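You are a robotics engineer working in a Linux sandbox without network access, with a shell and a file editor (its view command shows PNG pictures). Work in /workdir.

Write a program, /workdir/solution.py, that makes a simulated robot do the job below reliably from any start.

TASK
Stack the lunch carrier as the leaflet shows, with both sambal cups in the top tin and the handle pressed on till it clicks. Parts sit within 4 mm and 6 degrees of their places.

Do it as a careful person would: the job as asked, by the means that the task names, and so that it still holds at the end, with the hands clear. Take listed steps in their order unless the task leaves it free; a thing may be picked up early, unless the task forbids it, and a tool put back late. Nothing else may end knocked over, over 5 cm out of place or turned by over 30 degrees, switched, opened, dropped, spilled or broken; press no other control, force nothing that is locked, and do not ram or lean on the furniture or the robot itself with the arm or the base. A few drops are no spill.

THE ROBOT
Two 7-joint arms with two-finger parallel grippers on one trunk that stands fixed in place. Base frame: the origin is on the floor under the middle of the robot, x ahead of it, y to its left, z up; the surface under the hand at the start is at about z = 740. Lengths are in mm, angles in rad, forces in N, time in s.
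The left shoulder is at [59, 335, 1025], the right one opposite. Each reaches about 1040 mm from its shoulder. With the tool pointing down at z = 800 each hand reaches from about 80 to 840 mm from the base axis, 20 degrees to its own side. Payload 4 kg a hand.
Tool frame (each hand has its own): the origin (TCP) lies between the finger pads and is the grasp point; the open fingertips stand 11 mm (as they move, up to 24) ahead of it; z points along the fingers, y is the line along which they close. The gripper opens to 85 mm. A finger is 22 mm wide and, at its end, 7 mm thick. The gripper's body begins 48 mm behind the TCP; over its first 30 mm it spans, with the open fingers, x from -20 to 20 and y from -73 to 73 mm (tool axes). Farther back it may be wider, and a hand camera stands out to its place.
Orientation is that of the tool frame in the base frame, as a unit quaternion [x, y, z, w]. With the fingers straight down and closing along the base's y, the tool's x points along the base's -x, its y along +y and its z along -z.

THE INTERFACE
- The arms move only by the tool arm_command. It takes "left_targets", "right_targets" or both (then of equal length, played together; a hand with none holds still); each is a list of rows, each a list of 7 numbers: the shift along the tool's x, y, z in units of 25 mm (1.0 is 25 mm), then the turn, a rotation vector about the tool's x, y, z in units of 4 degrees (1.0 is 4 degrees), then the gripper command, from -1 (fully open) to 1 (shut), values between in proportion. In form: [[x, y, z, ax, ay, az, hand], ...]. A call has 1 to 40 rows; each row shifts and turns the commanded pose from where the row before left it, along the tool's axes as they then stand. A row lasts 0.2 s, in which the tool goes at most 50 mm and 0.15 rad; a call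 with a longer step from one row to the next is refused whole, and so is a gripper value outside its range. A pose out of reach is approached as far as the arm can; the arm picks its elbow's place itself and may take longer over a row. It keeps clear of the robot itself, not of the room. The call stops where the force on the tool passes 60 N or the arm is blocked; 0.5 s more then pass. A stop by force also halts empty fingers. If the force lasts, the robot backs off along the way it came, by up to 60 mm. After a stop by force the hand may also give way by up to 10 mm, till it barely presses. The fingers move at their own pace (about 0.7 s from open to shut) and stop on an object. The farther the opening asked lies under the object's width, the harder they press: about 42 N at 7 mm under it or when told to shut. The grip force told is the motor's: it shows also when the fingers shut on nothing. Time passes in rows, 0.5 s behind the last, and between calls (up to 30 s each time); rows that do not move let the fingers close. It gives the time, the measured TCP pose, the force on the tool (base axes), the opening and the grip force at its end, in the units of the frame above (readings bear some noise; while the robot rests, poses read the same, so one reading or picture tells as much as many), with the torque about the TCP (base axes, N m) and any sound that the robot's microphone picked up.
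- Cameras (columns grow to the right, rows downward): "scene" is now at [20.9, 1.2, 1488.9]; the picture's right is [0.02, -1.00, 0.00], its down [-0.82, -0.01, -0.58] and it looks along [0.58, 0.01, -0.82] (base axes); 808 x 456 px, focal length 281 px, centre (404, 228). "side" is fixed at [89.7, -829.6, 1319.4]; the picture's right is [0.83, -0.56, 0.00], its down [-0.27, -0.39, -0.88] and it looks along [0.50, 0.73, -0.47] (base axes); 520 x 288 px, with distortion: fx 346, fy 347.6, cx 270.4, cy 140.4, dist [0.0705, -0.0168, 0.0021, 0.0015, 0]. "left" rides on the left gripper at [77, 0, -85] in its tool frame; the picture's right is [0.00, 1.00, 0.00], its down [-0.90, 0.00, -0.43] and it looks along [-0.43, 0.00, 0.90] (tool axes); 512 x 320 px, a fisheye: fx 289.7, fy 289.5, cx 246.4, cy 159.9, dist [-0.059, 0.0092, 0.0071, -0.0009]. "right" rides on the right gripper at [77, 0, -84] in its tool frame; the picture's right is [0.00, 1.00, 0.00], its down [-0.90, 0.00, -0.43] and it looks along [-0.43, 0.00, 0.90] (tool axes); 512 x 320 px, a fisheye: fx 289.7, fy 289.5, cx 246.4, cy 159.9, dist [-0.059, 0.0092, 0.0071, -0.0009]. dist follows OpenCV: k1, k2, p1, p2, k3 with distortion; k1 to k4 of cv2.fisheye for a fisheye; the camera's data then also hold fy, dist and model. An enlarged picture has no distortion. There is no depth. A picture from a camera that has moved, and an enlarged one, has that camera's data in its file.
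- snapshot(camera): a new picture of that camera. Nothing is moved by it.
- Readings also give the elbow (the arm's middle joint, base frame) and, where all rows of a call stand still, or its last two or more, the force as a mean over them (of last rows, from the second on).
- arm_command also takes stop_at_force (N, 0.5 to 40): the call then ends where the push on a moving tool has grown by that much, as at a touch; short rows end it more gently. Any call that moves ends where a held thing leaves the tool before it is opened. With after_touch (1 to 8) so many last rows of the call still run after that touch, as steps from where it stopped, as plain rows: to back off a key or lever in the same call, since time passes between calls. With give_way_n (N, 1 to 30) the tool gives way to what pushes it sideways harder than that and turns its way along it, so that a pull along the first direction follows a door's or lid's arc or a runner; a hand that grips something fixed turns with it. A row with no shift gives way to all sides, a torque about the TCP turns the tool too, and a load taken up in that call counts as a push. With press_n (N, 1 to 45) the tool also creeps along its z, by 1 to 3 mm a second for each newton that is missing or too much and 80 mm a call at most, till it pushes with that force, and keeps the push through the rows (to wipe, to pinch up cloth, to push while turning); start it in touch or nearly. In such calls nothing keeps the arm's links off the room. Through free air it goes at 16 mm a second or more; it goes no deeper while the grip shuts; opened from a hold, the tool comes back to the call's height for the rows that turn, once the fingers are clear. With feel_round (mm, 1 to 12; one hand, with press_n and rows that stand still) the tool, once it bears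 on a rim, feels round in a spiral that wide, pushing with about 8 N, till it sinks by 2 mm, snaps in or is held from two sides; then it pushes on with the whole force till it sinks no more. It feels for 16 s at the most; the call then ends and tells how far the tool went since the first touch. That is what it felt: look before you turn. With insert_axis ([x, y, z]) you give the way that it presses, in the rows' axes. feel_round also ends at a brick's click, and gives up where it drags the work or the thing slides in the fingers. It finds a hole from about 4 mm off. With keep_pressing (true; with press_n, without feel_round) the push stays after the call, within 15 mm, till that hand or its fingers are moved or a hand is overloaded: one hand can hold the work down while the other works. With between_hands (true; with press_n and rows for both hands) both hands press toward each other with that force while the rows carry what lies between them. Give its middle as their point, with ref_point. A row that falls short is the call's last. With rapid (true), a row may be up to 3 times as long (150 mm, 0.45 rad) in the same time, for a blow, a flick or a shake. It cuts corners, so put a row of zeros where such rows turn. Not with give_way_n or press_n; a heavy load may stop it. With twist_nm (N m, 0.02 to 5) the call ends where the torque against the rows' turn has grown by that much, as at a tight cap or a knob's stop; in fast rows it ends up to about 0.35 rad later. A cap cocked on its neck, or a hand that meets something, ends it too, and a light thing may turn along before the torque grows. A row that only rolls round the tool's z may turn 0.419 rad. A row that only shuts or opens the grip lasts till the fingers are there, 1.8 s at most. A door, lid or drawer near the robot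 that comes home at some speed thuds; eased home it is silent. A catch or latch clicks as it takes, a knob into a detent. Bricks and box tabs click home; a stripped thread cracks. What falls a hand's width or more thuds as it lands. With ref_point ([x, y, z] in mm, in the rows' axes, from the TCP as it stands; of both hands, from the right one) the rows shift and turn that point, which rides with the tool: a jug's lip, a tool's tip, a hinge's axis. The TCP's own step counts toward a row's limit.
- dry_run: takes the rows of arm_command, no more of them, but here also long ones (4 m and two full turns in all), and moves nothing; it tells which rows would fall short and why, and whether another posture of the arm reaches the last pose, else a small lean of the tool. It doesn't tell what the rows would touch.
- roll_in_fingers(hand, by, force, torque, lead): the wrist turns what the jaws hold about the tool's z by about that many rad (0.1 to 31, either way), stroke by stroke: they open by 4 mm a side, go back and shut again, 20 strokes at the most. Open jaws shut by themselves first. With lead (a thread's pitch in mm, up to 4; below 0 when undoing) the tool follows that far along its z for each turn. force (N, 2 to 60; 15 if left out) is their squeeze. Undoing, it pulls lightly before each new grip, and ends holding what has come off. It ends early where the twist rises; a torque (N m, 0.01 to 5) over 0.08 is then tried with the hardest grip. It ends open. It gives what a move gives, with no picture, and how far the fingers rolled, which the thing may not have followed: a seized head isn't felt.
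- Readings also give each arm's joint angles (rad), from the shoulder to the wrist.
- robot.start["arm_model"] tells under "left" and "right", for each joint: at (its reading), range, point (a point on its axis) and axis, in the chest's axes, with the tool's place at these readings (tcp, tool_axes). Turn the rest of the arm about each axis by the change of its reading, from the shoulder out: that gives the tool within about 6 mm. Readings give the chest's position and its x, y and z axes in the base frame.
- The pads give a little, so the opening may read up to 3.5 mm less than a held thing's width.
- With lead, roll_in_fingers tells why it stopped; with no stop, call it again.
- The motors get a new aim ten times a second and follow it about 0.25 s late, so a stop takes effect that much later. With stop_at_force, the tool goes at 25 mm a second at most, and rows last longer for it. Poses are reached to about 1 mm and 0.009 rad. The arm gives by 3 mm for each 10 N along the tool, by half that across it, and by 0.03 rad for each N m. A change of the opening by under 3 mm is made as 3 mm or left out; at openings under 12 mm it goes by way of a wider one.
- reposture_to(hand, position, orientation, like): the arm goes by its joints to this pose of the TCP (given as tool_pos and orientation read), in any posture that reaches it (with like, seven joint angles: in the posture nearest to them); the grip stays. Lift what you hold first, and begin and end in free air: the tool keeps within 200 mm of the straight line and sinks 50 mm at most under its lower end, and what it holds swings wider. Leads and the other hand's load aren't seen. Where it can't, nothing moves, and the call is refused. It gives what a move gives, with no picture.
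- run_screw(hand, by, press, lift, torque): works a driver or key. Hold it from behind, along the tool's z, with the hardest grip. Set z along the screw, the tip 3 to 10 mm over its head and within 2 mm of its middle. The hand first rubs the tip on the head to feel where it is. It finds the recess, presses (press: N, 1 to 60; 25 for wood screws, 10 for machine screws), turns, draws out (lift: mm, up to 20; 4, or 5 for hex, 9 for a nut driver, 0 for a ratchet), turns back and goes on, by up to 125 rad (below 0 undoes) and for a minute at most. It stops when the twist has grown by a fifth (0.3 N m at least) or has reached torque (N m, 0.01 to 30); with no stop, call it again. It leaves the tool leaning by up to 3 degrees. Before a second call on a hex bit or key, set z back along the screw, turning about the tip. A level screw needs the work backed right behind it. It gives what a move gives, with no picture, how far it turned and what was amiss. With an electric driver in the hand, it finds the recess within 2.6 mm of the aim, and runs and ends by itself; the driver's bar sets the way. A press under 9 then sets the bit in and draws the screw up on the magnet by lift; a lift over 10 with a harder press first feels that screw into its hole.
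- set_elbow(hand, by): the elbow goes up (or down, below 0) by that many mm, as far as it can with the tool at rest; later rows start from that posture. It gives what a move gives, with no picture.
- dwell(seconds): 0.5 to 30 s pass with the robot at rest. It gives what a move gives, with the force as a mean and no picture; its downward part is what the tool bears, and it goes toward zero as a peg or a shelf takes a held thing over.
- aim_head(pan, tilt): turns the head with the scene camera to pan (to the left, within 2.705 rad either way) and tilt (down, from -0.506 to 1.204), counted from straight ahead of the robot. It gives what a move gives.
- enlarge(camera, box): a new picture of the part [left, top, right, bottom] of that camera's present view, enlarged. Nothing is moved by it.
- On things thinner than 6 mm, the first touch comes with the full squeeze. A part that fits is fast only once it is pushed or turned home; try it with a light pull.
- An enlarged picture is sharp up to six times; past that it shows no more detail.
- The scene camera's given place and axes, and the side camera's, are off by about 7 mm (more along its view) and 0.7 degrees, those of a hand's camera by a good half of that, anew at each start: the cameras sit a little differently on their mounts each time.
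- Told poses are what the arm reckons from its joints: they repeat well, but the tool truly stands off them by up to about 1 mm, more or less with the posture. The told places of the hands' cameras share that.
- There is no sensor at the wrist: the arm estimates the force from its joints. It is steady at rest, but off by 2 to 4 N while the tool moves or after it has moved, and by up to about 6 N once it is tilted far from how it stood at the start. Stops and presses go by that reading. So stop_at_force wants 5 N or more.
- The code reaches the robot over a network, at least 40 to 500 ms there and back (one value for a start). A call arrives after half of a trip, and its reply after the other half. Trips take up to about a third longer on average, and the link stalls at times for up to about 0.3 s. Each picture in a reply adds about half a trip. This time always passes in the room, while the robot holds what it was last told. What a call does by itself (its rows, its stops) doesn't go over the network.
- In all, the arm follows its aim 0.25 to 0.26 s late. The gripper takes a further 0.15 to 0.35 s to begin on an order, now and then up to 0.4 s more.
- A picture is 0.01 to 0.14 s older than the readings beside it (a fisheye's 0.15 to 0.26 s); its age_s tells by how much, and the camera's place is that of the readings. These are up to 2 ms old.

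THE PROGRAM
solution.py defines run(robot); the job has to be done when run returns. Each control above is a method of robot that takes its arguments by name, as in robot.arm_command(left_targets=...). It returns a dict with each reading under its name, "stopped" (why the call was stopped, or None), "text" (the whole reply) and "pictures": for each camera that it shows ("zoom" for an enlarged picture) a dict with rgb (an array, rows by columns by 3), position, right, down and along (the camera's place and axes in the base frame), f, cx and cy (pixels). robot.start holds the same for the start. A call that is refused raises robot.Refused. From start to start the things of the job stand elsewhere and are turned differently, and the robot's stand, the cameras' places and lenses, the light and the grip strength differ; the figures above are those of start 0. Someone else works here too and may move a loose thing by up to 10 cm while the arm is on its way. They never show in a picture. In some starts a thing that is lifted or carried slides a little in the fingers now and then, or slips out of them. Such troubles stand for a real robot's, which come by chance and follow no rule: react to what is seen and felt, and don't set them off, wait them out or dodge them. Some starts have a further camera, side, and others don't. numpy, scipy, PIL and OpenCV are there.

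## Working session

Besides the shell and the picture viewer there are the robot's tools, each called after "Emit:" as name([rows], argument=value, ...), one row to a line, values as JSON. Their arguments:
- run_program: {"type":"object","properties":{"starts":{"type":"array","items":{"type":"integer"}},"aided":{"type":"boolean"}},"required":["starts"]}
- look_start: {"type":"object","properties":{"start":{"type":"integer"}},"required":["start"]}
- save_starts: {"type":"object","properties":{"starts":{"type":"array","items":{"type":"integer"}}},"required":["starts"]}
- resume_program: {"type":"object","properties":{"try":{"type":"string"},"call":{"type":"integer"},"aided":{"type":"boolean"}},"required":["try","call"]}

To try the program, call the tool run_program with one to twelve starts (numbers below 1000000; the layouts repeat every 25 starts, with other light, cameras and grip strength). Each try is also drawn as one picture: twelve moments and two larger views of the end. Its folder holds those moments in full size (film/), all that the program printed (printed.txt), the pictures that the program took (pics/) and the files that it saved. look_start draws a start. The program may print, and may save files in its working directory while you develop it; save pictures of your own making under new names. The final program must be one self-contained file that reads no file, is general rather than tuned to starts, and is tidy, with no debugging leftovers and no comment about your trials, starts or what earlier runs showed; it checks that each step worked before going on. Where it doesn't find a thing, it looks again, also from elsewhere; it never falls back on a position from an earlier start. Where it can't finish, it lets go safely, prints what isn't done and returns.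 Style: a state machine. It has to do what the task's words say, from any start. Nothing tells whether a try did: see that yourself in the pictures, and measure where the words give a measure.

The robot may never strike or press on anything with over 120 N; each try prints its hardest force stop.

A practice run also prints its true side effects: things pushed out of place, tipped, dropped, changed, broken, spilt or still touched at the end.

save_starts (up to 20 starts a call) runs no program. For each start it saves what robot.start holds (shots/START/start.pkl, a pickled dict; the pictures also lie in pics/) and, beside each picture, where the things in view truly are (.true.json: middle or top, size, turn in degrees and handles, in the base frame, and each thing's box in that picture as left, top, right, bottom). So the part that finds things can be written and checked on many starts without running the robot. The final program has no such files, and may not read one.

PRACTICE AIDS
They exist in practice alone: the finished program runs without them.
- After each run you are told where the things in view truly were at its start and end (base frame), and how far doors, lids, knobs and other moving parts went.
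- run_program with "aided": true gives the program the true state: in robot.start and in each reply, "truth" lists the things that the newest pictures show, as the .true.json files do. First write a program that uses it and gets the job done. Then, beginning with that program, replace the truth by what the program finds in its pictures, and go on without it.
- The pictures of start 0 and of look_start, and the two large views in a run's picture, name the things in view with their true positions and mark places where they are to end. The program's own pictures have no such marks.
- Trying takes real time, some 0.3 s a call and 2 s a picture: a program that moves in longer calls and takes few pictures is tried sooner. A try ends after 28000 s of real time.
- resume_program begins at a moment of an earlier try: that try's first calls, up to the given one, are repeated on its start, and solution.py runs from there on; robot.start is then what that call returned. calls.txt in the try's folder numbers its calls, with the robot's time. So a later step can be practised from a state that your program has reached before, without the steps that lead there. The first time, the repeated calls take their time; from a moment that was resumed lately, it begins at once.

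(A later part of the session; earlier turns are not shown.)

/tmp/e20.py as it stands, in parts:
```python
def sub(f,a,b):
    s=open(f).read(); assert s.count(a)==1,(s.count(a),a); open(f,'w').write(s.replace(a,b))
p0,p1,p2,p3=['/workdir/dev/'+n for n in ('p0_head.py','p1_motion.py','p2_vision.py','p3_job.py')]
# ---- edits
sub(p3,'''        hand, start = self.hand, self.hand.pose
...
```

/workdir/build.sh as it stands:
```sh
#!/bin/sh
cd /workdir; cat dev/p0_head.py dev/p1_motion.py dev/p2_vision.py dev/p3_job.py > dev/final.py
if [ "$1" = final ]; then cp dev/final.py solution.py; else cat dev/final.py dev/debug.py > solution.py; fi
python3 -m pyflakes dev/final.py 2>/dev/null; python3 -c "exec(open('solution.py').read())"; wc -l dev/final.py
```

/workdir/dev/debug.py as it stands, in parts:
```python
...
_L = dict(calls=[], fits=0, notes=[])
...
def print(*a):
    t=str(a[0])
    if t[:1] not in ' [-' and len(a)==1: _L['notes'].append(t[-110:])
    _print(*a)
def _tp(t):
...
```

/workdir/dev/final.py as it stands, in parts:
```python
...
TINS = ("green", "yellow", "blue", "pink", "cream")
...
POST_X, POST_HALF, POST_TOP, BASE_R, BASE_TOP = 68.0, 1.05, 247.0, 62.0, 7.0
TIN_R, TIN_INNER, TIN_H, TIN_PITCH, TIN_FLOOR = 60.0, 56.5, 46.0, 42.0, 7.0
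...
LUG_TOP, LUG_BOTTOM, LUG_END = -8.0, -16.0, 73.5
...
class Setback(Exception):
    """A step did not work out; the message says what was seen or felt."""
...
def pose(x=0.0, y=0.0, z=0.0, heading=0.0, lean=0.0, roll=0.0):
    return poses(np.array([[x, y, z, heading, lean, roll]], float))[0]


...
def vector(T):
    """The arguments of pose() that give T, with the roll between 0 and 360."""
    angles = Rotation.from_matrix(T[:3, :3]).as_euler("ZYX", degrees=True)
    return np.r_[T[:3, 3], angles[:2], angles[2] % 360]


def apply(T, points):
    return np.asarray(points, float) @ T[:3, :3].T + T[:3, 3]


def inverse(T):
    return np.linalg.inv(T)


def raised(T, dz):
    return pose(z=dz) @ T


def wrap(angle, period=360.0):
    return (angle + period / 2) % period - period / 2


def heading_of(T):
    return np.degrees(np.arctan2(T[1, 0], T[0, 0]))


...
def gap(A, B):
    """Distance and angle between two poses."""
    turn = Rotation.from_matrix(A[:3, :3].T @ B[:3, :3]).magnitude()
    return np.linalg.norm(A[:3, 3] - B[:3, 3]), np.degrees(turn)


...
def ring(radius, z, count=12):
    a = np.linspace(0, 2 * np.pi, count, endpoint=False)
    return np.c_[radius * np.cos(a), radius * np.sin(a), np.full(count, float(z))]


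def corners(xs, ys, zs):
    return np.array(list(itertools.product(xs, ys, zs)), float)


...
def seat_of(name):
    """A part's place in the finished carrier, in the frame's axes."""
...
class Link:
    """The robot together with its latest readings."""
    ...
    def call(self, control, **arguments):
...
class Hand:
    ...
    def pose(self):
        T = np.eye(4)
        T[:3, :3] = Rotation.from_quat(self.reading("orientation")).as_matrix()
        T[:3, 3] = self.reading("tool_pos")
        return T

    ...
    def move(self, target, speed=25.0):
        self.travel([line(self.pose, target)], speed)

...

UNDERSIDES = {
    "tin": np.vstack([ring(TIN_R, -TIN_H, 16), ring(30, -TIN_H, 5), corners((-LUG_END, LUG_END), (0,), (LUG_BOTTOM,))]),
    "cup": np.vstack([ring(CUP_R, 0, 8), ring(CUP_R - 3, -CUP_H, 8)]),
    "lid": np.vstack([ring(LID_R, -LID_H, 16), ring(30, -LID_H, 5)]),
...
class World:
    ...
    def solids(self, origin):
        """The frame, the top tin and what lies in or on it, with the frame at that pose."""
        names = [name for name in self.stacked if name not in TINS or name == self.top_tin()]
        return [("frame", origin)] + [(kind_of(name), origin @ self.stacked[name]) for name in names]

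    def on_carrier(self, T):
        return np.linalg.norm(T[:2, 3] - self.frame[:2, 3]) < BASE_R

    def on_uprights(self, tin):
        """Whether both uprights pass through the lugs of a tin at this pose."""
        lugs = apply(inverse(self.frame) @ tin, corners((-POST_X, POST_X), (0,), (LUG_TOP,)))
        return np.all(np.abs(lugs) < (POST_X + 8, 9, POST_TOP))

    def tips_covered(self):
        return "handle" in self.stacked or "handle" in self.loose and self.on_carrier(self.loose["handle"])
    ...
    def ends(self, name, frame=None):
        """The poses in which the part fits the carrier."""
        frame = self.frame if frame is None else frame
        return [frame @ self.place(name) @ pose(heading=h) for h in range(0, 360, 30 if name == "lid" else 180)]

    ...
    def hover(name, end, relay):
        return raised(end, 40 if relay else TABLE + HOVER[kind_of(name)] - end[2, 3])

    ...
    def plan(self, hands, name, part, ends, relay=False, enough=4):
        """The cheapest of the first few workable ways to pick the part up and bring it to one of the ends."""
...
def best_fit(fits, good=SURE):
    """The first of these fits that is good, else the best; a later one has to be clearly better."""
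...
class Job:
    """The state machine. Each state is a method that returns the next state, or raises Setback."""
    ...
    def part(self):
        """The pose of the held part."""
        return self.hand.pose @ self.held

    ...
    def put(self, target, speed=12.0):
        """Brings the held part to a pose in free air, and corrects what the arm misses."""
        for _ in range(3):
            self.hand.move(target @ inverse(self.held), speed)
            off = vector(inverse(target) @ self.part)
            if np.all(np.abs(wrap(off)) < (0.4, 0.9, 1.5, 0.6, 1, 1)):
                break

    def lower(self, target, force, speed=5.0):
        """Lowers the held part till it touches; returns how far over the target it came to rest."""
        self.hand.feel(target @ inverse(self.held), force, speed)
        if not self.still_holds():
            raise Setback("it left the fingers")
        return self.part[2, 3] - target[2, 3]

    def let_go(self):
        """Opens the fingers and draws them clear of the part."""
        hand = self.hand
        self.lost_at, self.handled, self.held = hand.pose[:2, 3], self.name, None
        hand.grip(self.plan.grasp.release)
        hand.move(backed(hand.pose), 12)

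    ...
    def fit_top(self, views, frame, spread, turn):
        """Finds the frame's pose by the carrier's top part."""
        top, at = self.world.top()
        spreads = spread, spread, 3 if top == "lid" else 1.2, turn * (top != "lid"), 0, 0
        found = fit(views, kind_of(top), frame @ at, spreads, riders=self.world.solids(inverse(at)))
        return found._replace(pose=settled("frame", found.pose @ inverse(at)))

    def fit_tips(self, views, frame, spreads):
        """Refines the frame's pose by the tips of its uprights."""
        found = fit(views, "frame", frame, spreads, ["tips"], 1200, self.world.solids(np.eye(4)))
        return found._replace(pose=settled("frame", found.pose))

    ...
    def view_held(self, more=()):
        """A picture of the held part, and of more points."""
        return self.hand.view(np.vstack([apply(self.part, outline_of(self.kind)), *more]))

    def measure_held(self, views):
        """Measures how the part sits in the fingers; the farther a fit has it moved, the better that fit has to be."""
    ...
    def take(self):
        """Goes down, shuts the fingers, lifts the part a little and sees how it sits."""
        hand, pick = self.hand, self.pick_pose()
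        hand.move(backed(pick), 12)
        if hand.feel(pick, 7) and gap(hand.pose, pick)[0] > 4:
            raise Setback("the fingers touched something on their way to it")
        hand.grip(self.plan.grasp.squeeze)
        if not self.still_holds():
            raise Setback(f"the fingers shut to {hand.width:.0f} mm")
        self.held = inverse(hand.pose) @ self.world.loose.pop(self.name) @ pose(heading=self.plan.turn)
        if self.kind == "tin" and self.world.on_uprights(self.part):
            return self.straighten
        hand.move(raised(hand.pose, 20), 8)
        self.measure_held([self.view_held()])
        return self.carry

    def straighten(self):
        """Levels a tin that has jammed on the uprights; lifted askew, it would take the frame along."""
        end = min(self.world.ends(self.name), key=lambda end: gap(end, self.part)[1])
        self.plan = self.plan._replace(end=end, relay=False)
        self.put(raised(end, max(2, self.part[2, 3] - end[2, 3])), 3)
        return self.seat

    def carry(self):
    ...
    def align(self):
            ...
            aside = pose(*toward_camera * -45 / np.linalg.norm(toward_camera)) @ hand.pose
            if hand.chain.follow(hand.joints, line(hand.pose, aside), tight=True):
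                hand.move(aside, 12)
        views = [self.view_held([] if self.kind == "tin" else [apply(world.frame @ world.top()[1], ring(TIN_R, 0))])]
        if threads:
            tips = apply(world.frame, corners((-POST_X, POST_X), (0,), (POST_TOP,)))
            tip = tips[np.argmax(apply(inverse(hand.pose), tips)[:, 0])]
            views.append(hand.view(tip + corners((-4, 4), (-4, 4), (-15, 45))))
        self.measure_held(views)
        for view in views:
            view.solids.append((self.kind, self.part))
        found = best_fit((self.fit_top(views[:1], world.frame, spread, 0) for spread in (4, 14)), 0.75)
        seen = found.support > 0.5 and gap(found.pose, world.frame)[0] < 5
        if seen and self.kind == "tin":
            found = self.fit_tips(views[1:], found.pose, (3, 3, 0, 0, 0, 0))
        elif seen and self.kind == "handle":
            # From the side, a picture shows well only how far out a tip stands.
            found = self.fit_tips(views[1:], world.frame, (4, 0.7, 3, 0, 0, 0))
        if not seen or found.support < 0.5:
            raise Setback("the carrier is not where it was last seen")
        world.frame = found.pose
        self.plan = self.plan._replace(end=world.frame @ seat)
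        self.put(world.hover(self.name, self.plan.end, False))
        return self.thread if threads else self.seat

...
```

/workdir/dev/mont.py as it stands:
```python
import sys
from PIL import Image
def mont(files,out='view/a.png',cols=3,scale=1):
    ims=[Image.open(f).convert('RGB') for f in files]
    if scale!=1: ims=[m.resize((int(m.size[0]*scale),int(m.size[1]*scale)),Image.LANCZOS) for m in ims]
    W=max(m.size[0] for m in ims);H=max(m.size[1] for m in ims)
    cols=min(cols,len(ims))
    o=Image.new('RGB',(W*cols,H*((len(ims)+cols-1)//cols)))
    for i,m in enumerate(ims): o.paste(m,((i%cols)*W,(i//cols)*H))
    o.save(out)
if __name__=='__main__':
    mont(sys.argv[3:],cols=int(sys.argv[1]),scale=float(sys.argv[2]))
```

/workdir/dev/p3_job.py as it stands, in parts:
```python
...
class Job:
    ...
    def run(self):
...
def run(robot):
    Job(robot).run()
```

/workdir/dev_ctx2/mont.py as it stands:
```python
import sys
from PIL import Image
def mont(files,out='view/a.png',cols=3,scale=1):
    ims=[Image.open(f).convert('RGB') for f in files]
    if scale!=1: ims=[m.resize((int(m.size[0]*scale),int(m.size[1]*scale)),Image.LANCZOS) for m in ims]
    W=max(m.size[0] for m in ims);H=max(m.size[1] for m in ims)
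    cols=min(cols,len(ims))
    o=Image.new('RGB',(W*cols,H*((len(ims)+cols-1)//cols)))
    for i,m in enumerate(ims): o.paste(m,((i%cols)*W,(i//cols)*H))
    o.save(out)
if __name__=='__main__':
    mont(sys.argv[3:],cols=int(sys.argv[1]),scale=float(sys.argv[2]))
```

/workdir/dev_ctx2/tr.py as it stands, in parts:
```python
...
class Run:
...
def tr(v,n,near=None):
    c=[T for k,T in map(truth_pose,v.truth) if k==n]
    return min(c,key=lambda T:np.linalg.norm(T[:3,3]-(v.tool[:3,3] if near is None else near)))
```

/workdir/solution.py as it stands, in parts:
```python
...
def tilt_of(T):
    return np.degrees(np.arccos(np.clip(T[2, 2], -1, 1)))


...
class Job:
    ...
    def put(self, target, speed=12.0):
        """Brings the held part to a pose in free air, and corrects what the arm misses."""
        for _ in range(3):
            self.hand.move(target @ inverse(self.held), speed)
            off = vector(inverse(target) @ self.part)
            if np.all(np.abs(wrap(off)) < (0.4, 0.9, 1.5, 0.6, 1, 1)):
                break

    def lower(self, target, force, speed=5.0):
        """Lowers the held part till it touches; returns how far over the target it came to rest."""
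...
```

```bash
cd /workdir && ls runs/025_start107/pics | grep png | tr '\n' ' '; python3 dev/mont.py 2 0.8 runs/025_start107/pics/092_zoom.png runs/025_start107/pics/097_zoom.png runs/025_start107/pics/099_zoom.png runs/025_start107/pics/104_zoom.png
```

```text
000_left.png 000_right.png 000_scene.png 000_side.png 005_scene.png 006_zoom.png 007_zoom.png 010_zoom.png 013_zoom.png 016_zoom.png 020_zoom.png 023_zoom.png 026_zoom.png 030_zoom.png 033_zoom.png 034_zoom.png 037_zoom.png 039_zoom.png 041_zoom.png 044_zoom.png 046_zoom.png 053_zoom.png 056_zoom.png 057_zoom.png 063_zoom.png 075_zoom.png 078_zoom.png 079_zoom.png 082_zoom.png 084_zoom.png 090_zoom.png 097_zoom.png 100_zoom.png 101_zoom.png 104_zoom.png 106_zoom.png 112_zoom.png 119_zoom.png 121_zoom.png 122_zoom.png 125_zoom.png 127_zoom.png 132_zoom.png 135_zoom.png 136_zoom.png 137_zoom.png 139_zoom.png 140_zoom.png 143_zoom.png 144_zoom.png 150_zoom.png 151_zoom.png 154_zoom.png 156_zoom.png 158_zoom.png 161_zoom.png 163_zoom.png 166_zoom.png 169_zoom.png 171_zoom.png 173_zoom.png 175_zoom.png 177_zoom.png 179_zoom.png 181_zoom.png 184_zoom.png 186_zoom.png 188_zoom.png 192_zoom.png 194_zoom.png 196_zoom.png 198_zoom.png 201_zoom.png 202_zoom.png 204_zoom.png 206_zoom.png 208_zoom.png 211_zoom.png 213_zoom.png 216_zoom.png 219_zoom.png 221_zoom.png 223_zoom.png 225_zoom.png 226_zoom.png 229_zoom.png 231_zoom.png 233_zoom.png 235_zoom.png 237_zoom.png 241_zoom.png 243_zoom.png 245_zoom.png 247_zoom.png Traceback (most recent call last):
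  File "/workdir/dev/mont.py", line 12, in <module>
    mont(sys.argv[3:],cols=int(sys.argv[1]),scale=float(sys.argv[2]))
    ~~~~^^^^^^^^^^^^^^^^^^^^^^^^^^^^^^^^^^^^^^^^^^^^^^^^^^^^^^^^^^^^^
  File "/workdir/dev/mont.py", line 4, in mont
    ims=[Image.open(f).convert('RGB') for f in files]
         ~~~~~~~~~~^^^
    fp = builtins.open(filename, "rb")
FileNotFoundError: [Errno 2] No such file or directory: 'runs/025_start107/pics/092_zoom.png'
```

```bash
cd /workdir && cat dev/debug.py; cat dev/tr.py; cat dev/x3.py | head -40; grep -n "zoom" runs/025_start107/calls.txt | sed -n 28,40p; sed -n 88,106p runs/025_start107/calls.txt | cut -c1-150
```

```text
# ---- DEV ONLY: logging
import pickle as _pk, time as _tm, traceback as _tb
np.set_printoptions(suppress=True, linewidth=200)
_L = dict(calls=[], fits=0, notes=[])
_print=print
def print(*a):
    t=str(a[0])
    if t[:1] not in ' [-' and len(a)==1: _L['notes'].append(t[-110:])
    _print(*a)
def _tp(t):
    n=t['name']; x,y,z=t['centre']
    if 'handle' in n:
        if t['tilt']>45: T=resting('handle',x,y,t['yaw']); T[2,3]=z-1.2
        else: T=pose(x,y,z+24,t['yaw'])
        T[:2,3]+=24*T[:2,2]
        return 'handle',T
    k=[k for k in TINS+('cup','lid','frame') if k in n]
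    if not k: return None,None
    n=k[0]; T=resting(n,x,y,t['yaw']); T[2,3]+=z-TABLE-{'frame':123.5,'cup':13.5,'lid':16}.get(n,23)
    return kind_of(n),T
_call=Link.call
def _c(self,control,**a):
    r=_call(self,control,**a)
    _L['calls'].append((control,a,{k:({c:{q:w for q,w in p.items() if q!='rgb'} for c,p in v.items()} if k=='pictures' else v) for k,v in r.items()}))
    if r.get('truth'): _L['truth']=r['truth']
    if r.get('heard'): print('      heard',r['heard'])
    if r.get('stopped') and 'as much as was asked' not in r['stopped']: print('      STOPPED',r['stopped'])
    return r
Link.call=_c
_fit=fit
def fit(views,kind,T,spread,*a,**k):
    f=_fit(views,kind,T,spread,*a,**k)
    if not _L.get('quiet') and kind=='cup':
        c=[t for t in _L.get('truth',[]) if 'cup' in t['name']]; m=apply(f.pose,[0,0,-13.5]); e=''
        if c: t=min(c,key=lambda t:np.linalg.norm(t['centre']-m)); e=f" err {(m-t['centre']).round(1)} tilt {tilt_of(f.pose):.0f}/{t['tilt']}"
        print(f"      fit#{len(_L['calls'])} {kind} s{max(spread[:2])} sup {f.support:.2f} d {wrap(vector(inverse(T)@f.pose)).round(1)}{e}")
    elif not _L.get('quiet'):
        c=[P for n,P in map(_tp,_L.get('truth',[])) if n==kind]; e=''
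        if c:
            P=min(c,key=lambda P:gap(P,f.pose)[0]); e=f" err {(f.pose[:3,3]-P[:3,3]).round(1)} {wrap(heading_of(f.pose)-heading_of(P),180)*(kind in('tin','frame','handle')):.1f}"
        print(f"      fit#{len(_L['calls'])} {kind} s{spread[0]} sup {f.support:.2f} d {wrap(vector(inverse(T)@f.pose)).round(1)}{e}")
    return f
_np=Job.note_parts
def _n(self,views,carrier):
    _L['quiet']=1; s=_np(self,views,carrier); _L['quiet']=0
    print('      seen',len(s),'of',len(self.world.loose)+1,'missing',set(self.world.loose)-s); return s
Job.note_parts=_n
def _wrap(n):
    f=getattr(Job,n)
    def g(self):
        print(f"[{self.link.state['time']:.0f}s #{len(_L['calls'])}] {self.name} {n}")
        r=f(self)
        if n=='choose': p=self.plan; print('      plan',p.hand.side,'relay' if p.relay else '',round(p.cost,1),'lean',vector(p.grasp.tool)[4].round(),'end',vector(p.end).round(1)[:4])
        if n=='calibrate': print('      corr',[wrap(vector(h.correction)).round(2) for h in self.hands])
        if n=='measure': print('      scene',wrap(vector(self.scene_correction)).round(2))
        if n in('align','thread','seat','press') and self.held is not None: print('      off',wrap(vector(inverse(self.plan.end)@self.part)).round(1),'F',self.hand.reading('contact_force'),'w',self.hand.width)
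        return r
    g.__name__=n; setattr(Job,n,g)
for _n_ in 'survey sweep calibrate measure choose look take carry set_down align thread seat pull_nearer press release inspect finish recover give_up'.split(): _wrap(_n_)
def run(robot):
    try: Job(robot).run()
    except Exception: print(_tb.format_exc())
    finally: _pk.dump((robot.start,_L['calls']),open('calls.pkl','wb')); print('-'*1900); print('t',round(_L['calls'][-1][2].get('time',0)),'calls',len(_L['calls'])); _print('\n'.join(_L['notes'][-8:]))
exec(open('dev/tv.py').read())
import glob
class Run:
    def __init__(s,d):
        s.d=d; s.start,s.calls=pickle.load(open(d+'/calls.pkl','rb'))
        t=open(d+'/printed.txt').read()
        m=re.findall(r'corr \[array\(\[(.*?)\]\), array\(\[(.*?)\]\)',t); s.corr={k:pose(*eval(v)) for k,v in zip(('left','right'),m[-1])} if m else {}
        m=re.findall(r'scene \[(.*?)\]',t); s.corr['scene']=pose(*map(float,m[-1].split())) if m else np.eye(4)
        s.files=sorted(glob.glob(d+'/pics/*_zoom.png')); s.z=[i+1 for i,c in enumerate(s.calls) if c[0]=='enlarge']
    def view(s,n,corr=True):
        c,a,r=s.calls[n-1]; p=dict(r['pictures']['zoom']); p['rgb']=cv2.imread(s.files[s.z.index(n)])[...,::-1].copy(); side=a['camera']
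        st={}
        for q in s.calls[:n]: st.update(q[2])
        sol=[]
        if side!='scene':
            T=np.eye(4); T[:3,:3]=Rotation.from_quat(st[side+'_orientation']).as_matrix(); T[:3,3]=st[side+'_tool_pos']; sol=[(st[side+'_grip_width'],T)]
        v=View(p,s.corr.get(side,np.eye(4)) if corr else np.eye(4),sol); v.rgb=p['rgb']; v.truth=st.get('truth'); v.tool=sol and sol[0][1]; v.side=side
        return v
def tr(v,n,near=None):
    c=[T for k,T in map(truth_pose,v.truth) if k==n]
    return min(c,key=lambda T:np.linalg.norm(T[:3,3]-(v.tool[:3,3] if near is None else near)))


# ---- EXPERIMENT: injected errors to exercise the recovery paths
_done=Counter()
_seat=Job.seat
def seat(self):
    n=self.name
    if n in('pink','cup 2') and not _done[n]:
        _done[n]+=1; print('   X wrong hold'); self.held=inverse(self.hand.pose)@raised(self.part,9)
    if n=='cup 1' and not _done[n]:
        _done[n]+=1; print('   X cup aside'); self.plan=self.plan._replace(end=self.world.frame@pose(0,6,0)@inverse(self.world.frame)@self.plan.end); _done['blind']=1
    if n=='lid':
        _done[n]+=1
        if _done[n]==1: print('   X setback with lid held'); raise Setback('X injected')
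        if _done[n]==2:
            print('   X drop askew'); self.put(self.world.frame@pose(2,13,0)@inverse(self.world.frame)@raised(self.plan.end,14),5); self.hand.send([self.hand.still(1)[0][:6]+[-0.2]]); raise Setback('X injected')
        if _done[n]==3: print('   X wrong hold'); self.held=inverse(self.hand.pose)@pose(3,0,11)@self.part
    return _seat(self)
Job.seat=seat
_insp=Job.inspect
def inspect(self):
    if _done['blind']:
        _done['blind']=0; self.world.stacked[self.name]=self.world.place(self.name); self.lost_at=None; return self.survey
    return _insp(self)
Job.inspect=inspect
_align=Job.align
def align(self):
    n=self.name
    if n in('blue','cup 2','handle') and not _done['drop',n]:
        _done['drop',n]+=1; print('   X drop at hover'); self.hand.send([self.hand.still(1)[0][:6]+[1-2*self.plan.grasp.release/85]]); raise Setback('X injected')
    return _align(self)
Job.align=align
88 248.4 s arm_command
89 249.4 s arm_command
90 251.7 s arm_command
91 255.2 s arm_command
92 255.5 s enlarge
93 261.7 s arm_command
94 262.1 s enlarge
95 262.6 s enlarge
96 272.8 s arm_command
97 273.1 s enlarge
98 275.9 s arm_command
99 276.2 s enlarge
100 277.8 s arm_command
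101 280.8 s arm_command
102 282.4 s arm_command
103 284.7 s arm_command
104 285.0 s enlarge
105 290.3 s arm_command
106 290.6 s enlarge
```

```bash
cd /workdir && python3 - <<'E'
exec(open('dev/tr.py').read())
import subprocess
R=Run('runs/025_start107')
fs=[R.files[R.z.index(n)] for n in (92,97,99,104)]
print(fs, {k:wrap(vector(v)).round(2) for k,v in R.corr.items()})
subprocess.run(['python3','dev/mont.py','2','0.8']+fs)
for d in ('024_start107','025_start106','024_start106'):
    R=Run('runs/'+d); print(d,{k:wrap(vector(v)).round(3).tolist() for k,v in R.corr.items()})
E
grep -v "fit#" runs/025_start106/printed.txt | cut -c1-120 | grep -n "blue" ; grep -v "fit#" runs/024_start106/printed.txt | cut -c1-120 | grep -n "inspect\|take"
```

```text
['runs/025_start107/pics/119_zoom.png', 'runs/025_start107/pics/125_zoom.png', 'runs/025_start107/pics/127_zoom.png', 'runs/025_start107/pics/132_zoom.png'] {'left': array([-1.04,  2.19,  4.65,  0.04,  0.12, -0.2 ]), 'right': array([-3.23, -0.45,  2.22, -0.02, -0.14, -0.32]), 'scene': array([-0.9 , -2.39, -1.26,  0.41, -0.24,  0.32])}
024_start107 {'left': [-0.56, 2.54, 4.69, 0.01, 0.03, -0.09], 'right': [-3.32, -0.45, 2.1, -0.01, -0.13, -0.31], 'scene': [-0.77, -3.03, -0.91, 0.44, -0.24, 0.26]}
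025_start106 {'left': [-1.6, 0.89, 4.03, 0.08, 0.23, -0.08], 'right': [-2.21, 3.15, -0.94, 0.09, 0.11, 0.2], 'scene': [1.08, -0.62, 5.08, 0.05, 0.27, -0.13]}
024_start106 {'left': [-1.32, 0.99, 3.93, 0.07, 0.17, -0.08], 'right': [-2.25, 3.07, -0.88, 0.08, 0.07, 0.2], 'scene': [1.1, -0.73, 5.25, 0.04, 0.26, -0.14]}
37:[180s #70] blue survey
39:[185s #73] blue choose
41:[185s #73] blue look
42:[200s #77] blue take
43:[208s #82] blue carry
45:blue, align: X injected
46:[215s #84] blue recover
47:[217s #86] blue inspect
48:blue, inspect: it sits 98.1 mm and 13 degrees off its place
49:[220s #88] blue recover
50:[220s #88] blue survey
51:      seen 7 of 8 missing {'blue'}
52:[226s #91] blue choose
54:[226s #91] blue look
55:[240s #95] blue take
56:blue, take: the fingers shut to 0 mm
57:[246s #98] blue recover
58:[249s #100] blue survey
59:      seen 6 of 8 missing {'blue'}
60:[253s #103] blue choose
62:[253s #103] blue look
63:blue, look: it is not where it was last seen
64:[266s #105] blue recover
65:[266s #105] blue survey
67:[271s #108] blue inspect
85:blue, align: X injected
86:blue, inspect: it sits 98.1 mm and 13 degrees off its place
87:blue, take: the fingers shut to 0 mm
88:blue, look: it is not where it was last seen
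14:[90s #29] green take
24:[134s #49] green inspect
30:[159s #58] yellow take
35:[179s #67] yellow inspect
36:yellow, inspect: it sits 116.1 mm and 8 degrees off its place
43:[203s #76] yellow take
52:[239s #95] yellow inspect
58:[262s #104] blue take
63:[279s #113] blue inspect
69:[300s #122] pink take
74:[318s #131] pink inspect
80:yellow, inspect: it sits 116.1 mm and 8 degrees off its place
```

View /workdir/view/a.png

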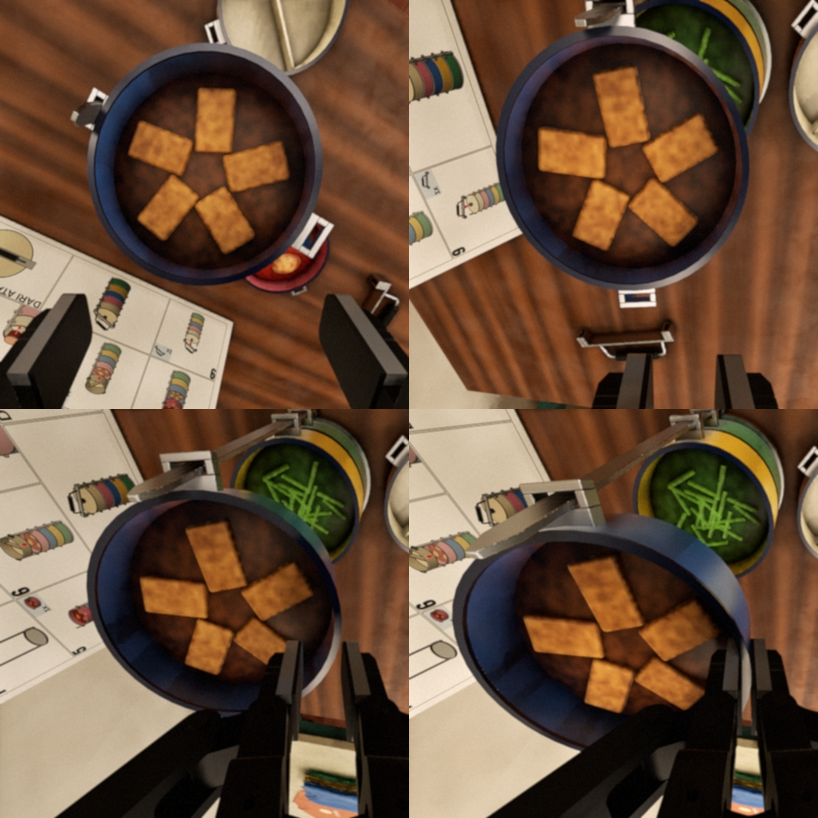

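```bash
cd /workdir && cat > /tmp/e41.py <<'E'
exec(open('/tmp/e20.py').read().split('# ---- edits')[0])
sub(p1,'''    def on_uprights(self, tin):
        """Whether both uprights pass through the lugs of a tin at this pose."""
        lugs = apply(inverse(self.frame) @ tin, corners((-POST_X, POST_X), (0,), (LUG_TOP,)))
        return np.all(np.abs(lugs) < (POST_X + 8, 9, POST_TOP))

''','''    def on_uprights(self, tin):
        """Whether both uprights pass through the lugs of a tin at this pose."""
        return np.all(np.abs(apply(inverse(self.frame) @ tin, LUGS)) < (POST_X + 8, 9, POST_TOP - 10))

''')
sub(p1,'''UNDERSIDES = {
    "tin": np.vstack([ring(TIN_R, -TIN_H, 16), ring(30, -TIN_H, 5), corners((-LUG_END, LUG_END), (0,), (LUG_BOTTOM,))]),
''','''LUGS = corners((-LUG_END, LUG_END), (0,), (LUG_BOTTOM,))
UNDERSIDES = {
    "tin": np.vstack([ring(TIN_R, -TIN_H, 16), ring(30, -TIN_H, 5), LUGS]),
''')
sub(p3,'''        if self.kind == "tin" and self.world.on_uprights(self.part):
''','''        if self.kind == "tin" and self.world.on_carrier(self.part):
''')
sub(p3,'''        """Levels a tin that has jammed on the uprights; lifted askew, it would take the frame along."""
        end = min(self.world.ends(self.name), key=lambda end: gap(end, self.part)[1])
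        self.plan = self.plan._replace(end=end, relay=False)
        self.put(raised(end, max(2, self.part[2, 3] - end[2, 3])), 3)
        return self.seat
''','''        """Frees a tin that is wedged on the carrier: levels it under a light push, then seats it or lifts it off."""
        hand, world = self.hand, self.world
        end = min(world.ends(self.name), key=lambda end: gap(end, self.part)[1])
        hand.move(raised(hand.pose, -3), 2)
        lugs = apply(self.part, LUGS)
        level = pose(*lugs.mean(axis=0)[:2], max(lugs[:, 2].max() - LUG_BOTTOM, end[2, 3] + 6), heading_of(self.part))
        self.put(level, 4)
        if world.on_uprights(level):
            self.plan = self.plan._replace(end=end, relay=False)
            self.put(raised(end, level[2, 3] - end[2, 3]), 4)
            return self.seat
        self.put(world.hover(self.name, level, False), 5)
        if self.carrier_under(self.view_held()) is None:
            self.lower(level, 15)
            self.let_go()
            raise Setback("the frame comes up with it")
        return self.carry
''')
sub(p3,'''        self.measure_held(views)
        for view in views:
            view.solids.append((self.kind, self.part))
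        found = best_fit((self.fit_top(views[:1], world.frame, spread, 0) for spread in (4, 14)), 0.75)
        seen = found.support > 0.5 and gap(found.pose, world.frame)[0] < 5
        if seen and self.kind == "tin":
            found = self.fit_tips(views[1:], found.pose, (3, 3, 0, 0, 0, 0))
        elif seen and self.kind == "handle":
            # From the side, a picture shows well only how far out a tip stands.
            found = self.fit_tips(views[1:], world.frame, (4, 0.7, 3, 0, 0, 0))
        if not seen or found.support < 0.5:
            raise Setback("the carrier is not where it was last seen")
''','''        self.measure_held(views)
        for view in views:
            view.solids.append((self.kind, self.part))
        found = self.carrier_in(views[0], 5)
        if found and self.kind == "tin":
            found = self.fit_tips(views[1:], found.pose, (3, 3, 0, 0, 0, 0))
        elif found and self.kind == "handle":
            # From the side, a picture shows well only how far out a tip stands.
            found = self.fit_tips(views[1:], world.frame, (4, 0.7, 3, 0, 0, 0))
        if not found or found.support < 0.5:
            raise Setback("the carrier is not where it was last seen")
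''')
sub(p3,'''        if self.carrier_under(self.view_held()) is None:
''','''        view = self.view_held()
        view.solids.append((self.kind, self.part))
        if not self.carrier_in(view, 20):
''')
sub(p3,'''    def fit_tips(self, views, frame, spreads):
''','''    def carrier_in(self, view, within):
        """The frame's fit, if the picture shows the carrier standing that near to its last place; else None."""
        frame = self.world.frame
        found = best_fit((self.fit_top([view], frame, spread, 0) for spread in (4, 14)), 0.75)
        return found if found.support > 0.5 and gap(found.pose, frame)[0] < within else None

    def fit_tips(self, views, frame, spreads):
''')
E
python3 /tmp/e41.py && sed -i 's/take carry set_down/take straighten carry set_down/' dev/debug.py && cat > dev/x5.py <<'E'


# ---- EXPERIMENT: resume with a tin wedged on the uprights (aided)
def _begin(self):
    self.link.call("aim_head", pan=0, tilt=0.9)
    tr=self.link.call("snapshot",camera="scene")["truth"]
    C={'left':[-1.04,2.19,4.65,0.04,0.12,-0.2],'right':[-3.23,-0.45,2.22,-0.02,-0.14,-0.32]}
    for h in self.hands: h.correction,h.calibrated=pose(*C[h.side]),True
    self.scene_correction=pose(-0.9,-2.39,-1.26,0.41,-0.24,0.32)
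    w=self.world
    w.frame=self.anchor=[_tp(t)[1] for t in tr if 'frame' in t['name']][0]; self.frame_measured=True
    for n in TINS:
        t=[t for t in tr if n in t['name']][0]; T=_tp(t)[1]
        if w.on_carrier(T) and t['tilt']<3: w.stacked[n]=seat_of(n)
    self.swept=True; self.handled=self.name; _L['first']=self.name
    return self.survey if 0 else self.inspect
Job.begin=_begin
_survey=Job.survey
def survey(self):
    return self.finish if self.name!=_L['first'] or self.setbacks[self.name]>4 else _survey(self)
Job.survey=survey
_c2=Link.call
def _c3(self,control,**a):
    r=_c2(self,control,**a)
    if control=='arm_command':
        s='left' if 'left_targets' in a else 'right'
        if r[s+'_grip_width']<10: print('      #',len(_L['calls']),'F',r[s+'_contact_force'],[(t['centre'],t['tilt']) for t in r.get('truth',[]) if 'frame' in t['name'] or _L['first'] in t['name']])
    return r
Link.call=_c3
E
./build.sh && cat dev/x5.py >> solution.py && awk 'length>120{print FILENAME": "FNR}' dev/final.py
```

```text
1871 dev/final.py
```

Emit:
resume_program(try="025_start107", call=95, aided=true)

```text
start 107: the program crashed; ended at 263 s after 0 calls; force stops 0; side effects: none; picture: runs/026_start107/film.png
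truly, at the start (base frame, mm): lunch carrier frame middle [615.0, 114.0, 863.0], turned -89.0 degrees; green lunch tin middle [658.0, -127.0, 763.0], turned 87.0 degrees; yellow lunch tin middle [450.0, 519.0, 763.0], turned -92.0 degrees; blue lunch tin middle [459.0, -144.0, 763.0], turned -32.0 degrees; pink lunch tin middle [613.0, 306.0, 763.0], turned 55.0 degrees; cream lunch tin middle [400.0, 159.0, 763.0], turned -41.0 degrees; sambal cup middle [640.0, -435.0, 753.0], turned -88.0 degrees; sambal cup middle [838.0, -216.0, 753.0], turned 159.0 degrees; lunch carrier lid middle [485.0, -385.0, 756.0], turned -177.0 degrees; lunch carrier handle middle [657.0, 512.0, 749.0], turned -168.0 degrees
truly, at the end (base frame, mm): lunch carrier frame middle [535.0, 150.0, 863.0], turned -92.0 degrees; green lunch tin middle [536.0, 150.0, 767.0], turned 87.0 degrees; yellow lunch tin middle [535.0, 151.0, 809.0], turned -93.0 degrees; blue lunch tin middle [533.0, 151.0, 960.0], turned -89.0 degrees; pink lunch tin middle [613.0, 306.0, 763.0], turned 55.0 degrees; cream lunch tin middle [395.0, 159.0, 763.0], turned -41.0 degrees; sambal cup middle [640.0, -435.0, 753.0], turned -88.0 degrees; sambal cup middle [838.0, -216.0, 753.0], turned 159.0 degrees; lunch carrier lid middle [485.0, -385.0, 756.0], turned -177.0 degrees; lunch carrier handle middle [657.0, 512.0, 749.0], turned -168.0 degrees
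----------------------------------------------------------------------------------------------------------------------------------------------------------------------------------------------------------------------------------------------------------------------------------------------------------------------------------------------------------------------------------------------------------------------------------------------------------------------------------------------------------------------------------------------------------------------------------------------------------------------------------------------------------------------------------------------------------------------------------------------------------------------------------------------------------------------------------------------------------------------------------------------------------------------------------------------------------------------------------------------------------------------------------------------------------------------------------------------------------------------------------------------------------------------------------------------------------------------------------------------------------------------------------------------------------------------------------------------------------------------------------------------------------------------------------------------------------------------------------------------------------------------------------------------------------------------------------------------------------------------------------------------------------------------------------------------------------------------------------------------------------------------------------------------------------------------------------------------------------------------------------------------------------------------
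Traceback (most recent call last):
  File "solution.py", line 1936, in run
    finally: _pk.dump((robot.start,_L['calls']),open('calls.pkl','wb')); print('-'*1900); print('t',round(_L['calls'][-1][2].get('time',0)),'calls',len(_L['calls'])); _print('\n'.join(_L['notes'][-8:]))
                                                                                                          ~~~~~~~~~~~^^^^
IndexError: list index out of range
```

```bash
cd /workdir && head -20 runs/026_start107/printed.txt | cut -c1-200; python3 - <<'E'
import pickle
st,C=pickle.load(open('runs/026_start107/calls.pkl','rb'))
print(list(st), list(st.get('pictures',{})))
st,C=pickle.load(open('runs/025_start107/calls.pkl','rb'))
print(list(st), list(st.get('pictures',{})))
print(list(C[92][2]), list(C[92][2]['pictures']))
E
```

```text
Traceback (most recent call last):
  File "solution.py", line 1934, in run
    try: Job(robot).run()
         ~~~^^^^^^^
  File "solution.py", line 1168, in __init__
    self.hands = [Hand(self.link, "left"), Hand(self.link, "right")]
                  ~~~~^^^^^^^^^^^^^^^^^^^
  File "solution.py", line 261, in __init__
    self.lens = link.state["pictures"][side]
                ~~~~~~~~~~~~~~~~~~~~~~^^^^^^
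KeyError: 'left'

--------------------------------------------------------------------------------------------------------------------------------------------------------------------------------------------------------
Traceback (most recent call last):
  File "solution.py", line 1936, in run
    finally: _pk.dump((robot.start,_L['calls']),open('calls.pkl','wb')); print('-'*1900); print('t',round(_L['calls'][-1][2].get('time',0)),'calls',len(_L['calls'])); _print('\n'.join(_L['notes'][-8:]
['stopped', 'text', 'time', 'left_tool_pos', 'left_orientation', 'left_contact_force', 'left_torque', 'left_grip_width', 'left_grip_force', 'left_joint angles', 'left_elbow', 'right_tool_pos', 'right_orientation', 'right_contact_force', 'right_torque', 'right_grip_width', 'right_grip_force', 'right_joint angles', 'right_elbow', 'chest position', 'chest axes', 'head pan, tilt', '2.15 times; it has an f, cx and cy of its own', 'truth', 'pictures', 'arm_model'] ['zoom']
['stopped', 'text', 'time', 'left_tool_pos', 'left_orientation', 'left_contact_force', 'left_torque', 'left_grip_width', 'left_grip_force', 'left_joint angles', 'left_elbow', 'right_tool_pos', 'right_orientation', 'right_contact_force', 'right_torque', 'right_grip_width', 'right_grip_force', 'right_joint angles', 'right_elbow', 'chest position', 'chest axes', 'head pan, tilt', 'truth', 'pictures', 'arm_model'] ['scene', 'right', 'left', 'side']
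['stopped', 'text', 'time', 'left_tool_pos', 'left_orientation', 'left_contact_force', 'left_torque', 'left_grip_width', 'left_grip_force', 'left_joint angles', 'left_elbow', 'right_tool_pos', 'right_orientation', 'right_contact_force', 'right_torque', 'right_grip_width', 'right_grip_force', 'right_joint angles', 'right_elbow', "left joints allow a turn about the tool's z of", 'chest position', 'chest axes', 'head pan, tilt', 'truth', 'pictures'] []
```

```bash
cd /workdir && cat >> dev/x5.py <<'E'
_li=Link.__init__
def _li2(self,robot):
    _li(self,robot)
    self.state['pictures']={s:robot.snapshot(camera=s)['pictures'][s] for s in('left','right')}
Link.__init__=_li2
E
./build.sh && cat dev/x5.py >> solution.py
```

```text
1871 dev/final.py
```

Emit:
resume_program(try="025_start107", call=95, aided=true)

```text
start 107: the program ran to its end; ended at 380 s after 51 calls; force stops 0; side effects: none; picture: runs/027_start107/film.png
truly, at the start (base frame, mm): lunch carrier frame middle [615.0, 114.0, 863.0], turned -89.0 degrees; green lunch tin middle [658.0, -127.0, 763.0], turned 87.0 degrees; yellow lunch tin middle [450.0, 519.0, 763.0], turned -92.0 degrees; blue lunch tin middle [459.0, -144.0, 763.0], turned -32.0 degrees; pink lunch tin middle [613.0, 306.0, 763.0], turned 55.0 degrees; cream lunch tin middle [400.0, 159.0, 763.0], turned -41.0 degrees; sambal cup middle [640.0, -435.0, 753.0], turned -88.0 degrees; sambal cup middle [838.0, -216.0, 753.0], turned 159.0 degrees; lunch carrier lid middle [485.0, -385.0, 756.0], turned -177.0 degrees; lunch carrier handle middle [657.0, 512.0, 749.0], turned -168.0 degrees
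truly, at the end (base frame, mm): lunch carrier frame middle [527.0, 145.0, 863.0], turned -86.0 degrees; green lunch tin middle [527.0, 146.0, 767.0], turned 95.0 degrees; yellow lunch tin middle [526.0, 145.0, 809.0], turned -86.0 degrees; blue lunch tin middle [527.0, 144.0, 851.0], turned -86.0 degrees; pink lunch tin middle [613.0, 306.0, 763.0], turned 55.0 degrees; cream lunch tin middle [395.0, 159.0, 763.0], turned -41.0 degrees; sambal cup middle [640.0, -435.0, 753.0], turned -88.0 degrees; sambal cup middle [838.0, -216.0, 753.0], turned 159.0 degrees; lunch carrier lid middle [485.0, -385.0, 756.0], turned -177.0 degrees; lunch carrier handle middle [657.0, 512.0, 749.0], turned -168.0 degrees
 tin s8 sup 0.61 d [-0.   0.  -0.5 -0.   0.   0. ] err [-0.5  0.5 -0.5] -53.8
      fit#48 tin s20 sup 0.64 d [ 1.3 -1.2 -0.6  6.2  0.   0. ] err [-0.4  0.5 -0.6] -84.3
      fit#48 tin s8 sup 0.60 d [-0.2 -0.  -0.3  7.2  0.   0. ] err [-0.7  0.5 -0.3] -77.1
      fit#48 tin s3 sup 0.85 d [ 1.6 -0.3 -0.2  0.8  0.4  0.7] err [-0.6  0.5 -0.2] 0.2
[375s #48] pink finish
Not done: pink, cream, cup 1, cup 2, lid, handle
---------------------------------------------------------------------------------------------------------------------------------------------------------------------------------------------------------------------------------------------------------------------------------------------------------------------------------------------------------------------------------------------------------------------------------------------------------------------------------------------------------------------------------------------------------------------------------------------------------------------------------------------------------------------------------------------------------------------------------------------------------------------------------------------------------------------------------------------------------------------------------------------------------------------------------------------------------------------------------------------------------------------------------------------------------------------------------------------------------------------------------------------------------------------------------------------------------------------------------------------------------------------------------------------------------------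-------------------------------------------------------------------------------------------------------------------------------------------------------------------------------------------------------------------------------------------------------------------------------------------------------------------------------------------------------------------------------------------------------------------------------------------------------------------------------------------------------------------------------------------------------------------------------------------------------------------------------------------------------------
t 380 calls 49
blue, inspect: it sits 108.3 mm and 20 degrees off its place
blue, align: the carrier is not where it was last seen
Not done: pink, cream, cup 1, cup 2, lid, handle
```

```bash
cd /workdir && d=$(ls -d runs/* | tail -1); echo $d; grep -v "fit#" $d/printed.txt | cut -c1-160 | head -90
```

```text
runs/027_start107
[265s #2] blue inspect
blue, inspect: it sits 108.3 mm and 20 degrees off its place
[270s #4] blue recover
[270s #4] blue survey
      seen 7 of 8 missing {'blue'}
[276s #8] blue choose
      plan left  0.0 lean 0.0 end [535.  150.  873.5 -92. ]
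[276s #8] blue look
[291s #12] blue take
      # 15 F [2.1, -1.5, -0.1] [([535.0, 150.0, 864.0], 0), ([533.0, 151.0, 960.0], 20)]
[298s #15] blue straighten
      # 16 F [-0.6, -0.2, 5.8] [([535.0, 150.0, 863.0], 0), ([533.0, 151.0, 960.0], 20)]
      # 17 F [-1.0, -3.5, -3.9] [([527.0, 147.0, 865.0], 1), ([531.0, 150.0, 976.0], 8)]
      # 18 F [-1.8, -2.0, -4.4] [([527.0, 147.0, 864.0], 1), ([531.0, 150.0, 979.0], 8)]
      # 19 F [-1.1, -2.3, -4.1] [([528.0, 147.0, 865.0], 1), ([531.0, 151.0, 979.0], 8)]
      # 20 F [-0.6, -0.4, -3.4] [([527.0, 145.0, 863.0], 0), ([531.0, 151.0, 1024.0], 8)]
      # 21 F [-1.4, -0.3, -3.3] [([527.0, 145.0, 863.0], 0), ([531.0, 151.0, 1023.0], 8)]
[313s #22] blue carry
      # 23 F [-2.0, -0.2, -3.7] [([527.0, 145.0, 863.0], 0), ([535.0, 151.0, 1023.0], 8)]
[315s #23] blue align
blue, align: the carrier is not where it was last seen
[315s #25] blue recover
[315s #26] blue survey
      # 27 F [-0.5, -1.4, -3.4] [([527.0, 145.0, 863.0], 0), ([400.0, 497.0, 1093.0], 8)]
      seen 7 of 7 missing set()
[322s #29] blue measure
      scene [-0.9  -2.39 -1.26  0.41 -0.24  0.32]
[335s #31] blue choose
      plan left  0 lean -8.0 end [525.9 144.4 874.  -86.5]
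[335s #31] blue carry
      # 33 F [-0.8, -0.7, -2.9] [([527.0, 145.0, 863.0], 0), ([525.0, 142.0, 1022.0], 0)]
[345s #33] blue align
      # 36 F [0.1, -1.5, -3.4] [([527.0, 145.0, 863.0], 0), ([525.0, 146.0, 1023.0], 0)]
      off [ -0.1  -0.9 171.1   0.2   0.3   0.1] F [ 0.1 -1.5 -3.4] w 3.6
[347s #36] blue thread
      # 37 F [-2.0, 0.4, -3.2] [([527.0, 145.0, 863.0], 0), ([527.0, 146.0, 992.0], 0)]
      # 38 F [-1.6, -0.4, -3.1] [([527.0, 145.0, 863.0], 0), ([526.0, 145.0, 985.0], 0)]
      # 39 F [-1.9, 0.2, -2.9] [([527.0, 145.0, 863.0], 0), ([527.0, 145.0, 985.0], 0)]
      # 40 F [-1.0, -0.3, -2.7] [([527.0, 145.0, 863.0], 0), ([526.0, 146.0, 973.0], 0)]
      off [ -0.6  -0.1 121.3   0.2   0.3  -0.1] F [-1.  -0.3 -2.7] w 3.6
[356s #41] blue seat
      # 42 F [-1.4, -0.2, -1.5] [([527.0, 145.0, 863.0], 0), ([527.0, 144.0, 861.0], 3)]
      # 43 F [-1.0, -0.9, -2.1] [([527.0, 145.0, 863.0], 0), ([527.0, 145.0, 858.0], 2)]
      # 44 F [-2.3, -0.4, -0.6] [([527.0, 145.0, 863.0], 0), ([527.0, 144.0, 852.0], 2)]
      off [ 0.6  0.4  1.5 -0.1  0.2  0.2] F [-2.3 -0.4 -0.6] w 3.6
[367s #44] blue release
[370s #46] blue inspect
[375s #48] pink finish
Not done: pink, cream, cup 1, cup 2, lid, handle
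----------------------------------------------------------------------------------------------------------------------------------------------------------------
t 380 calls 49
blue, inspect: it sits 108.3 mm and 20 degrees off its place
blue, align: the carrier is not where it was last seen
Not done: pink, cream, cup 1, cup 2, lid, handle
```

```bash
cd /workdir && cat > /tmp/e42.py <<'E'
exec(open('/tmp/e20.py').read().split('# ---- edits')[0])
sub(p3,'''        self.put(level, 4)
        if world.on_uprights(level):
''','''        for _ in range(3):
            self.put(level, 4)
            self.measure_held([self.view_held()])
            if tilt_of(self.part) < 2:
                break
        if world.on_uprights(level):
''')
E
python3 /tmp/e42.py && ./build.sh && cat dev/x5.py >> solution.py
```

```text
1875 dev/final.py
```

Emit:
resume_program(try="024_start107", call=165, aided=true)

```text
start 107: the program ran to its end; ended at 634 s after 50 calls; force stops 0; side effects: none; picture: runs/028_start107/film.png
truly, at the start (base frame, mm): lunch carrier frame middle [615.0, 114.0, 863.0], turned -89.0 degrees; green lunch tin middle [658.0, -127.0, 763.0], turned 87.0 degrees; yellow lunch tin middle [450.0, 519.0, 763.0], turned -92.0 degrees; blue lunch tin middle [459.0, -144.0, 763.0], turned -32.0 degrees; pink lunch tin middle [613.0, 306.0, 763.0], turned 55.0 degrees; cream lunch tin middle [400.0, 159.0, 763.0], turned -41.0 degrees; sambal cup middle [640.0, -435.0, 753.0], turned -88.0 degrees; sambal cup middle [838.0, -216.0, 753.0], turned 159.0 degrees; lunch carrier lid middle [485.0, -385.0, 756.0], turned -177.0 degrees; lunch carrier handle middle [657.0, 512.0, 749.0], turned -168.0 degrees
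truly, at the end (base frame, mm): lunch carrier frame middle [614.0, 116.0, 863.0], turned -89.0 degrees; green lunch tin middle [615.0, 115.0, 767.0], turned 91.0 degrees; yellow lunch tin middle [614.0, 116.0, 809.0], turned -89.0 degrees; blue lunch tin middle [614.0, 116.0, 851.0], turned -89.0 degrees; pink lunch tin middle [613.0, 114.0, 948.0], turned 91.0 degrees; cream lunch tin middle [400.0, 159.0, 763.0], turned -41.0 degrees; sambal cup middle [640.0, -435.0, 753.0], turned -88.0 degrees; sambal cup middle [838.0, -216.0, 753.0], turned 159.0 degrees; lunch carrier lid middle [485.0, -385.0, 756.0], turned -177.0 degrees; lunch carrier handle middle [657.0, 512.0, 749.0], turned -168.0 degrees
.0 end [614.  116.  915.5  91. ]
[611s #45] pink look
      fit#47 tin s14.0 sup 0.18 d [ 13.2   1.1   0.2 -10.4   0.    0. ] err [215.3  37.6  -3.8] 4.8
pink, look: it is not where it was last seen
[626s #47] pink recover
[626s #47] pink finish
Not done: pink, cream, cup 1, cup 2, lid, handle
-------------------------------------------------------------------------------------------------------------------------------------------------------------------------------------------------------------------------------------------------------------------------------------------------------------------------------------------------------------------------------------------------------------------------------------------------------------------------------------------------------------------------------------------------------------------------------------------------------------------------------------------------------------------------------------------------------------------------------------------------------------------------------------------------------------------------------------------------------------------------------------------------------------------------------------------------------------------------------------------------------------------------------------------------------------------------------------------------------------------------------------------------------------------------------------------------------------------------------------------------------------------------------------------------------------------------------------------------------------------------------------------------------------------------------------------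---------------------------------------------------------------------------------------------------------------------------------------------------------------------------------------------------------------------------------------------------------------------------------------------------------------------------------------------------------------------------------------------------------------------------------------------------------------------------------------------------------------------------------
t 634 calls 48
pink, inspect: it sits 54.6 mm and 12 degrees off its place
pink, look: it is not where it was last seen
pink, look: it is not where it was last seen
pink, look: it is not where it was last seen
pink, look: it is not where it was last seen
Not done: pink, cream, cup 1, cup 2, lid, handle
```

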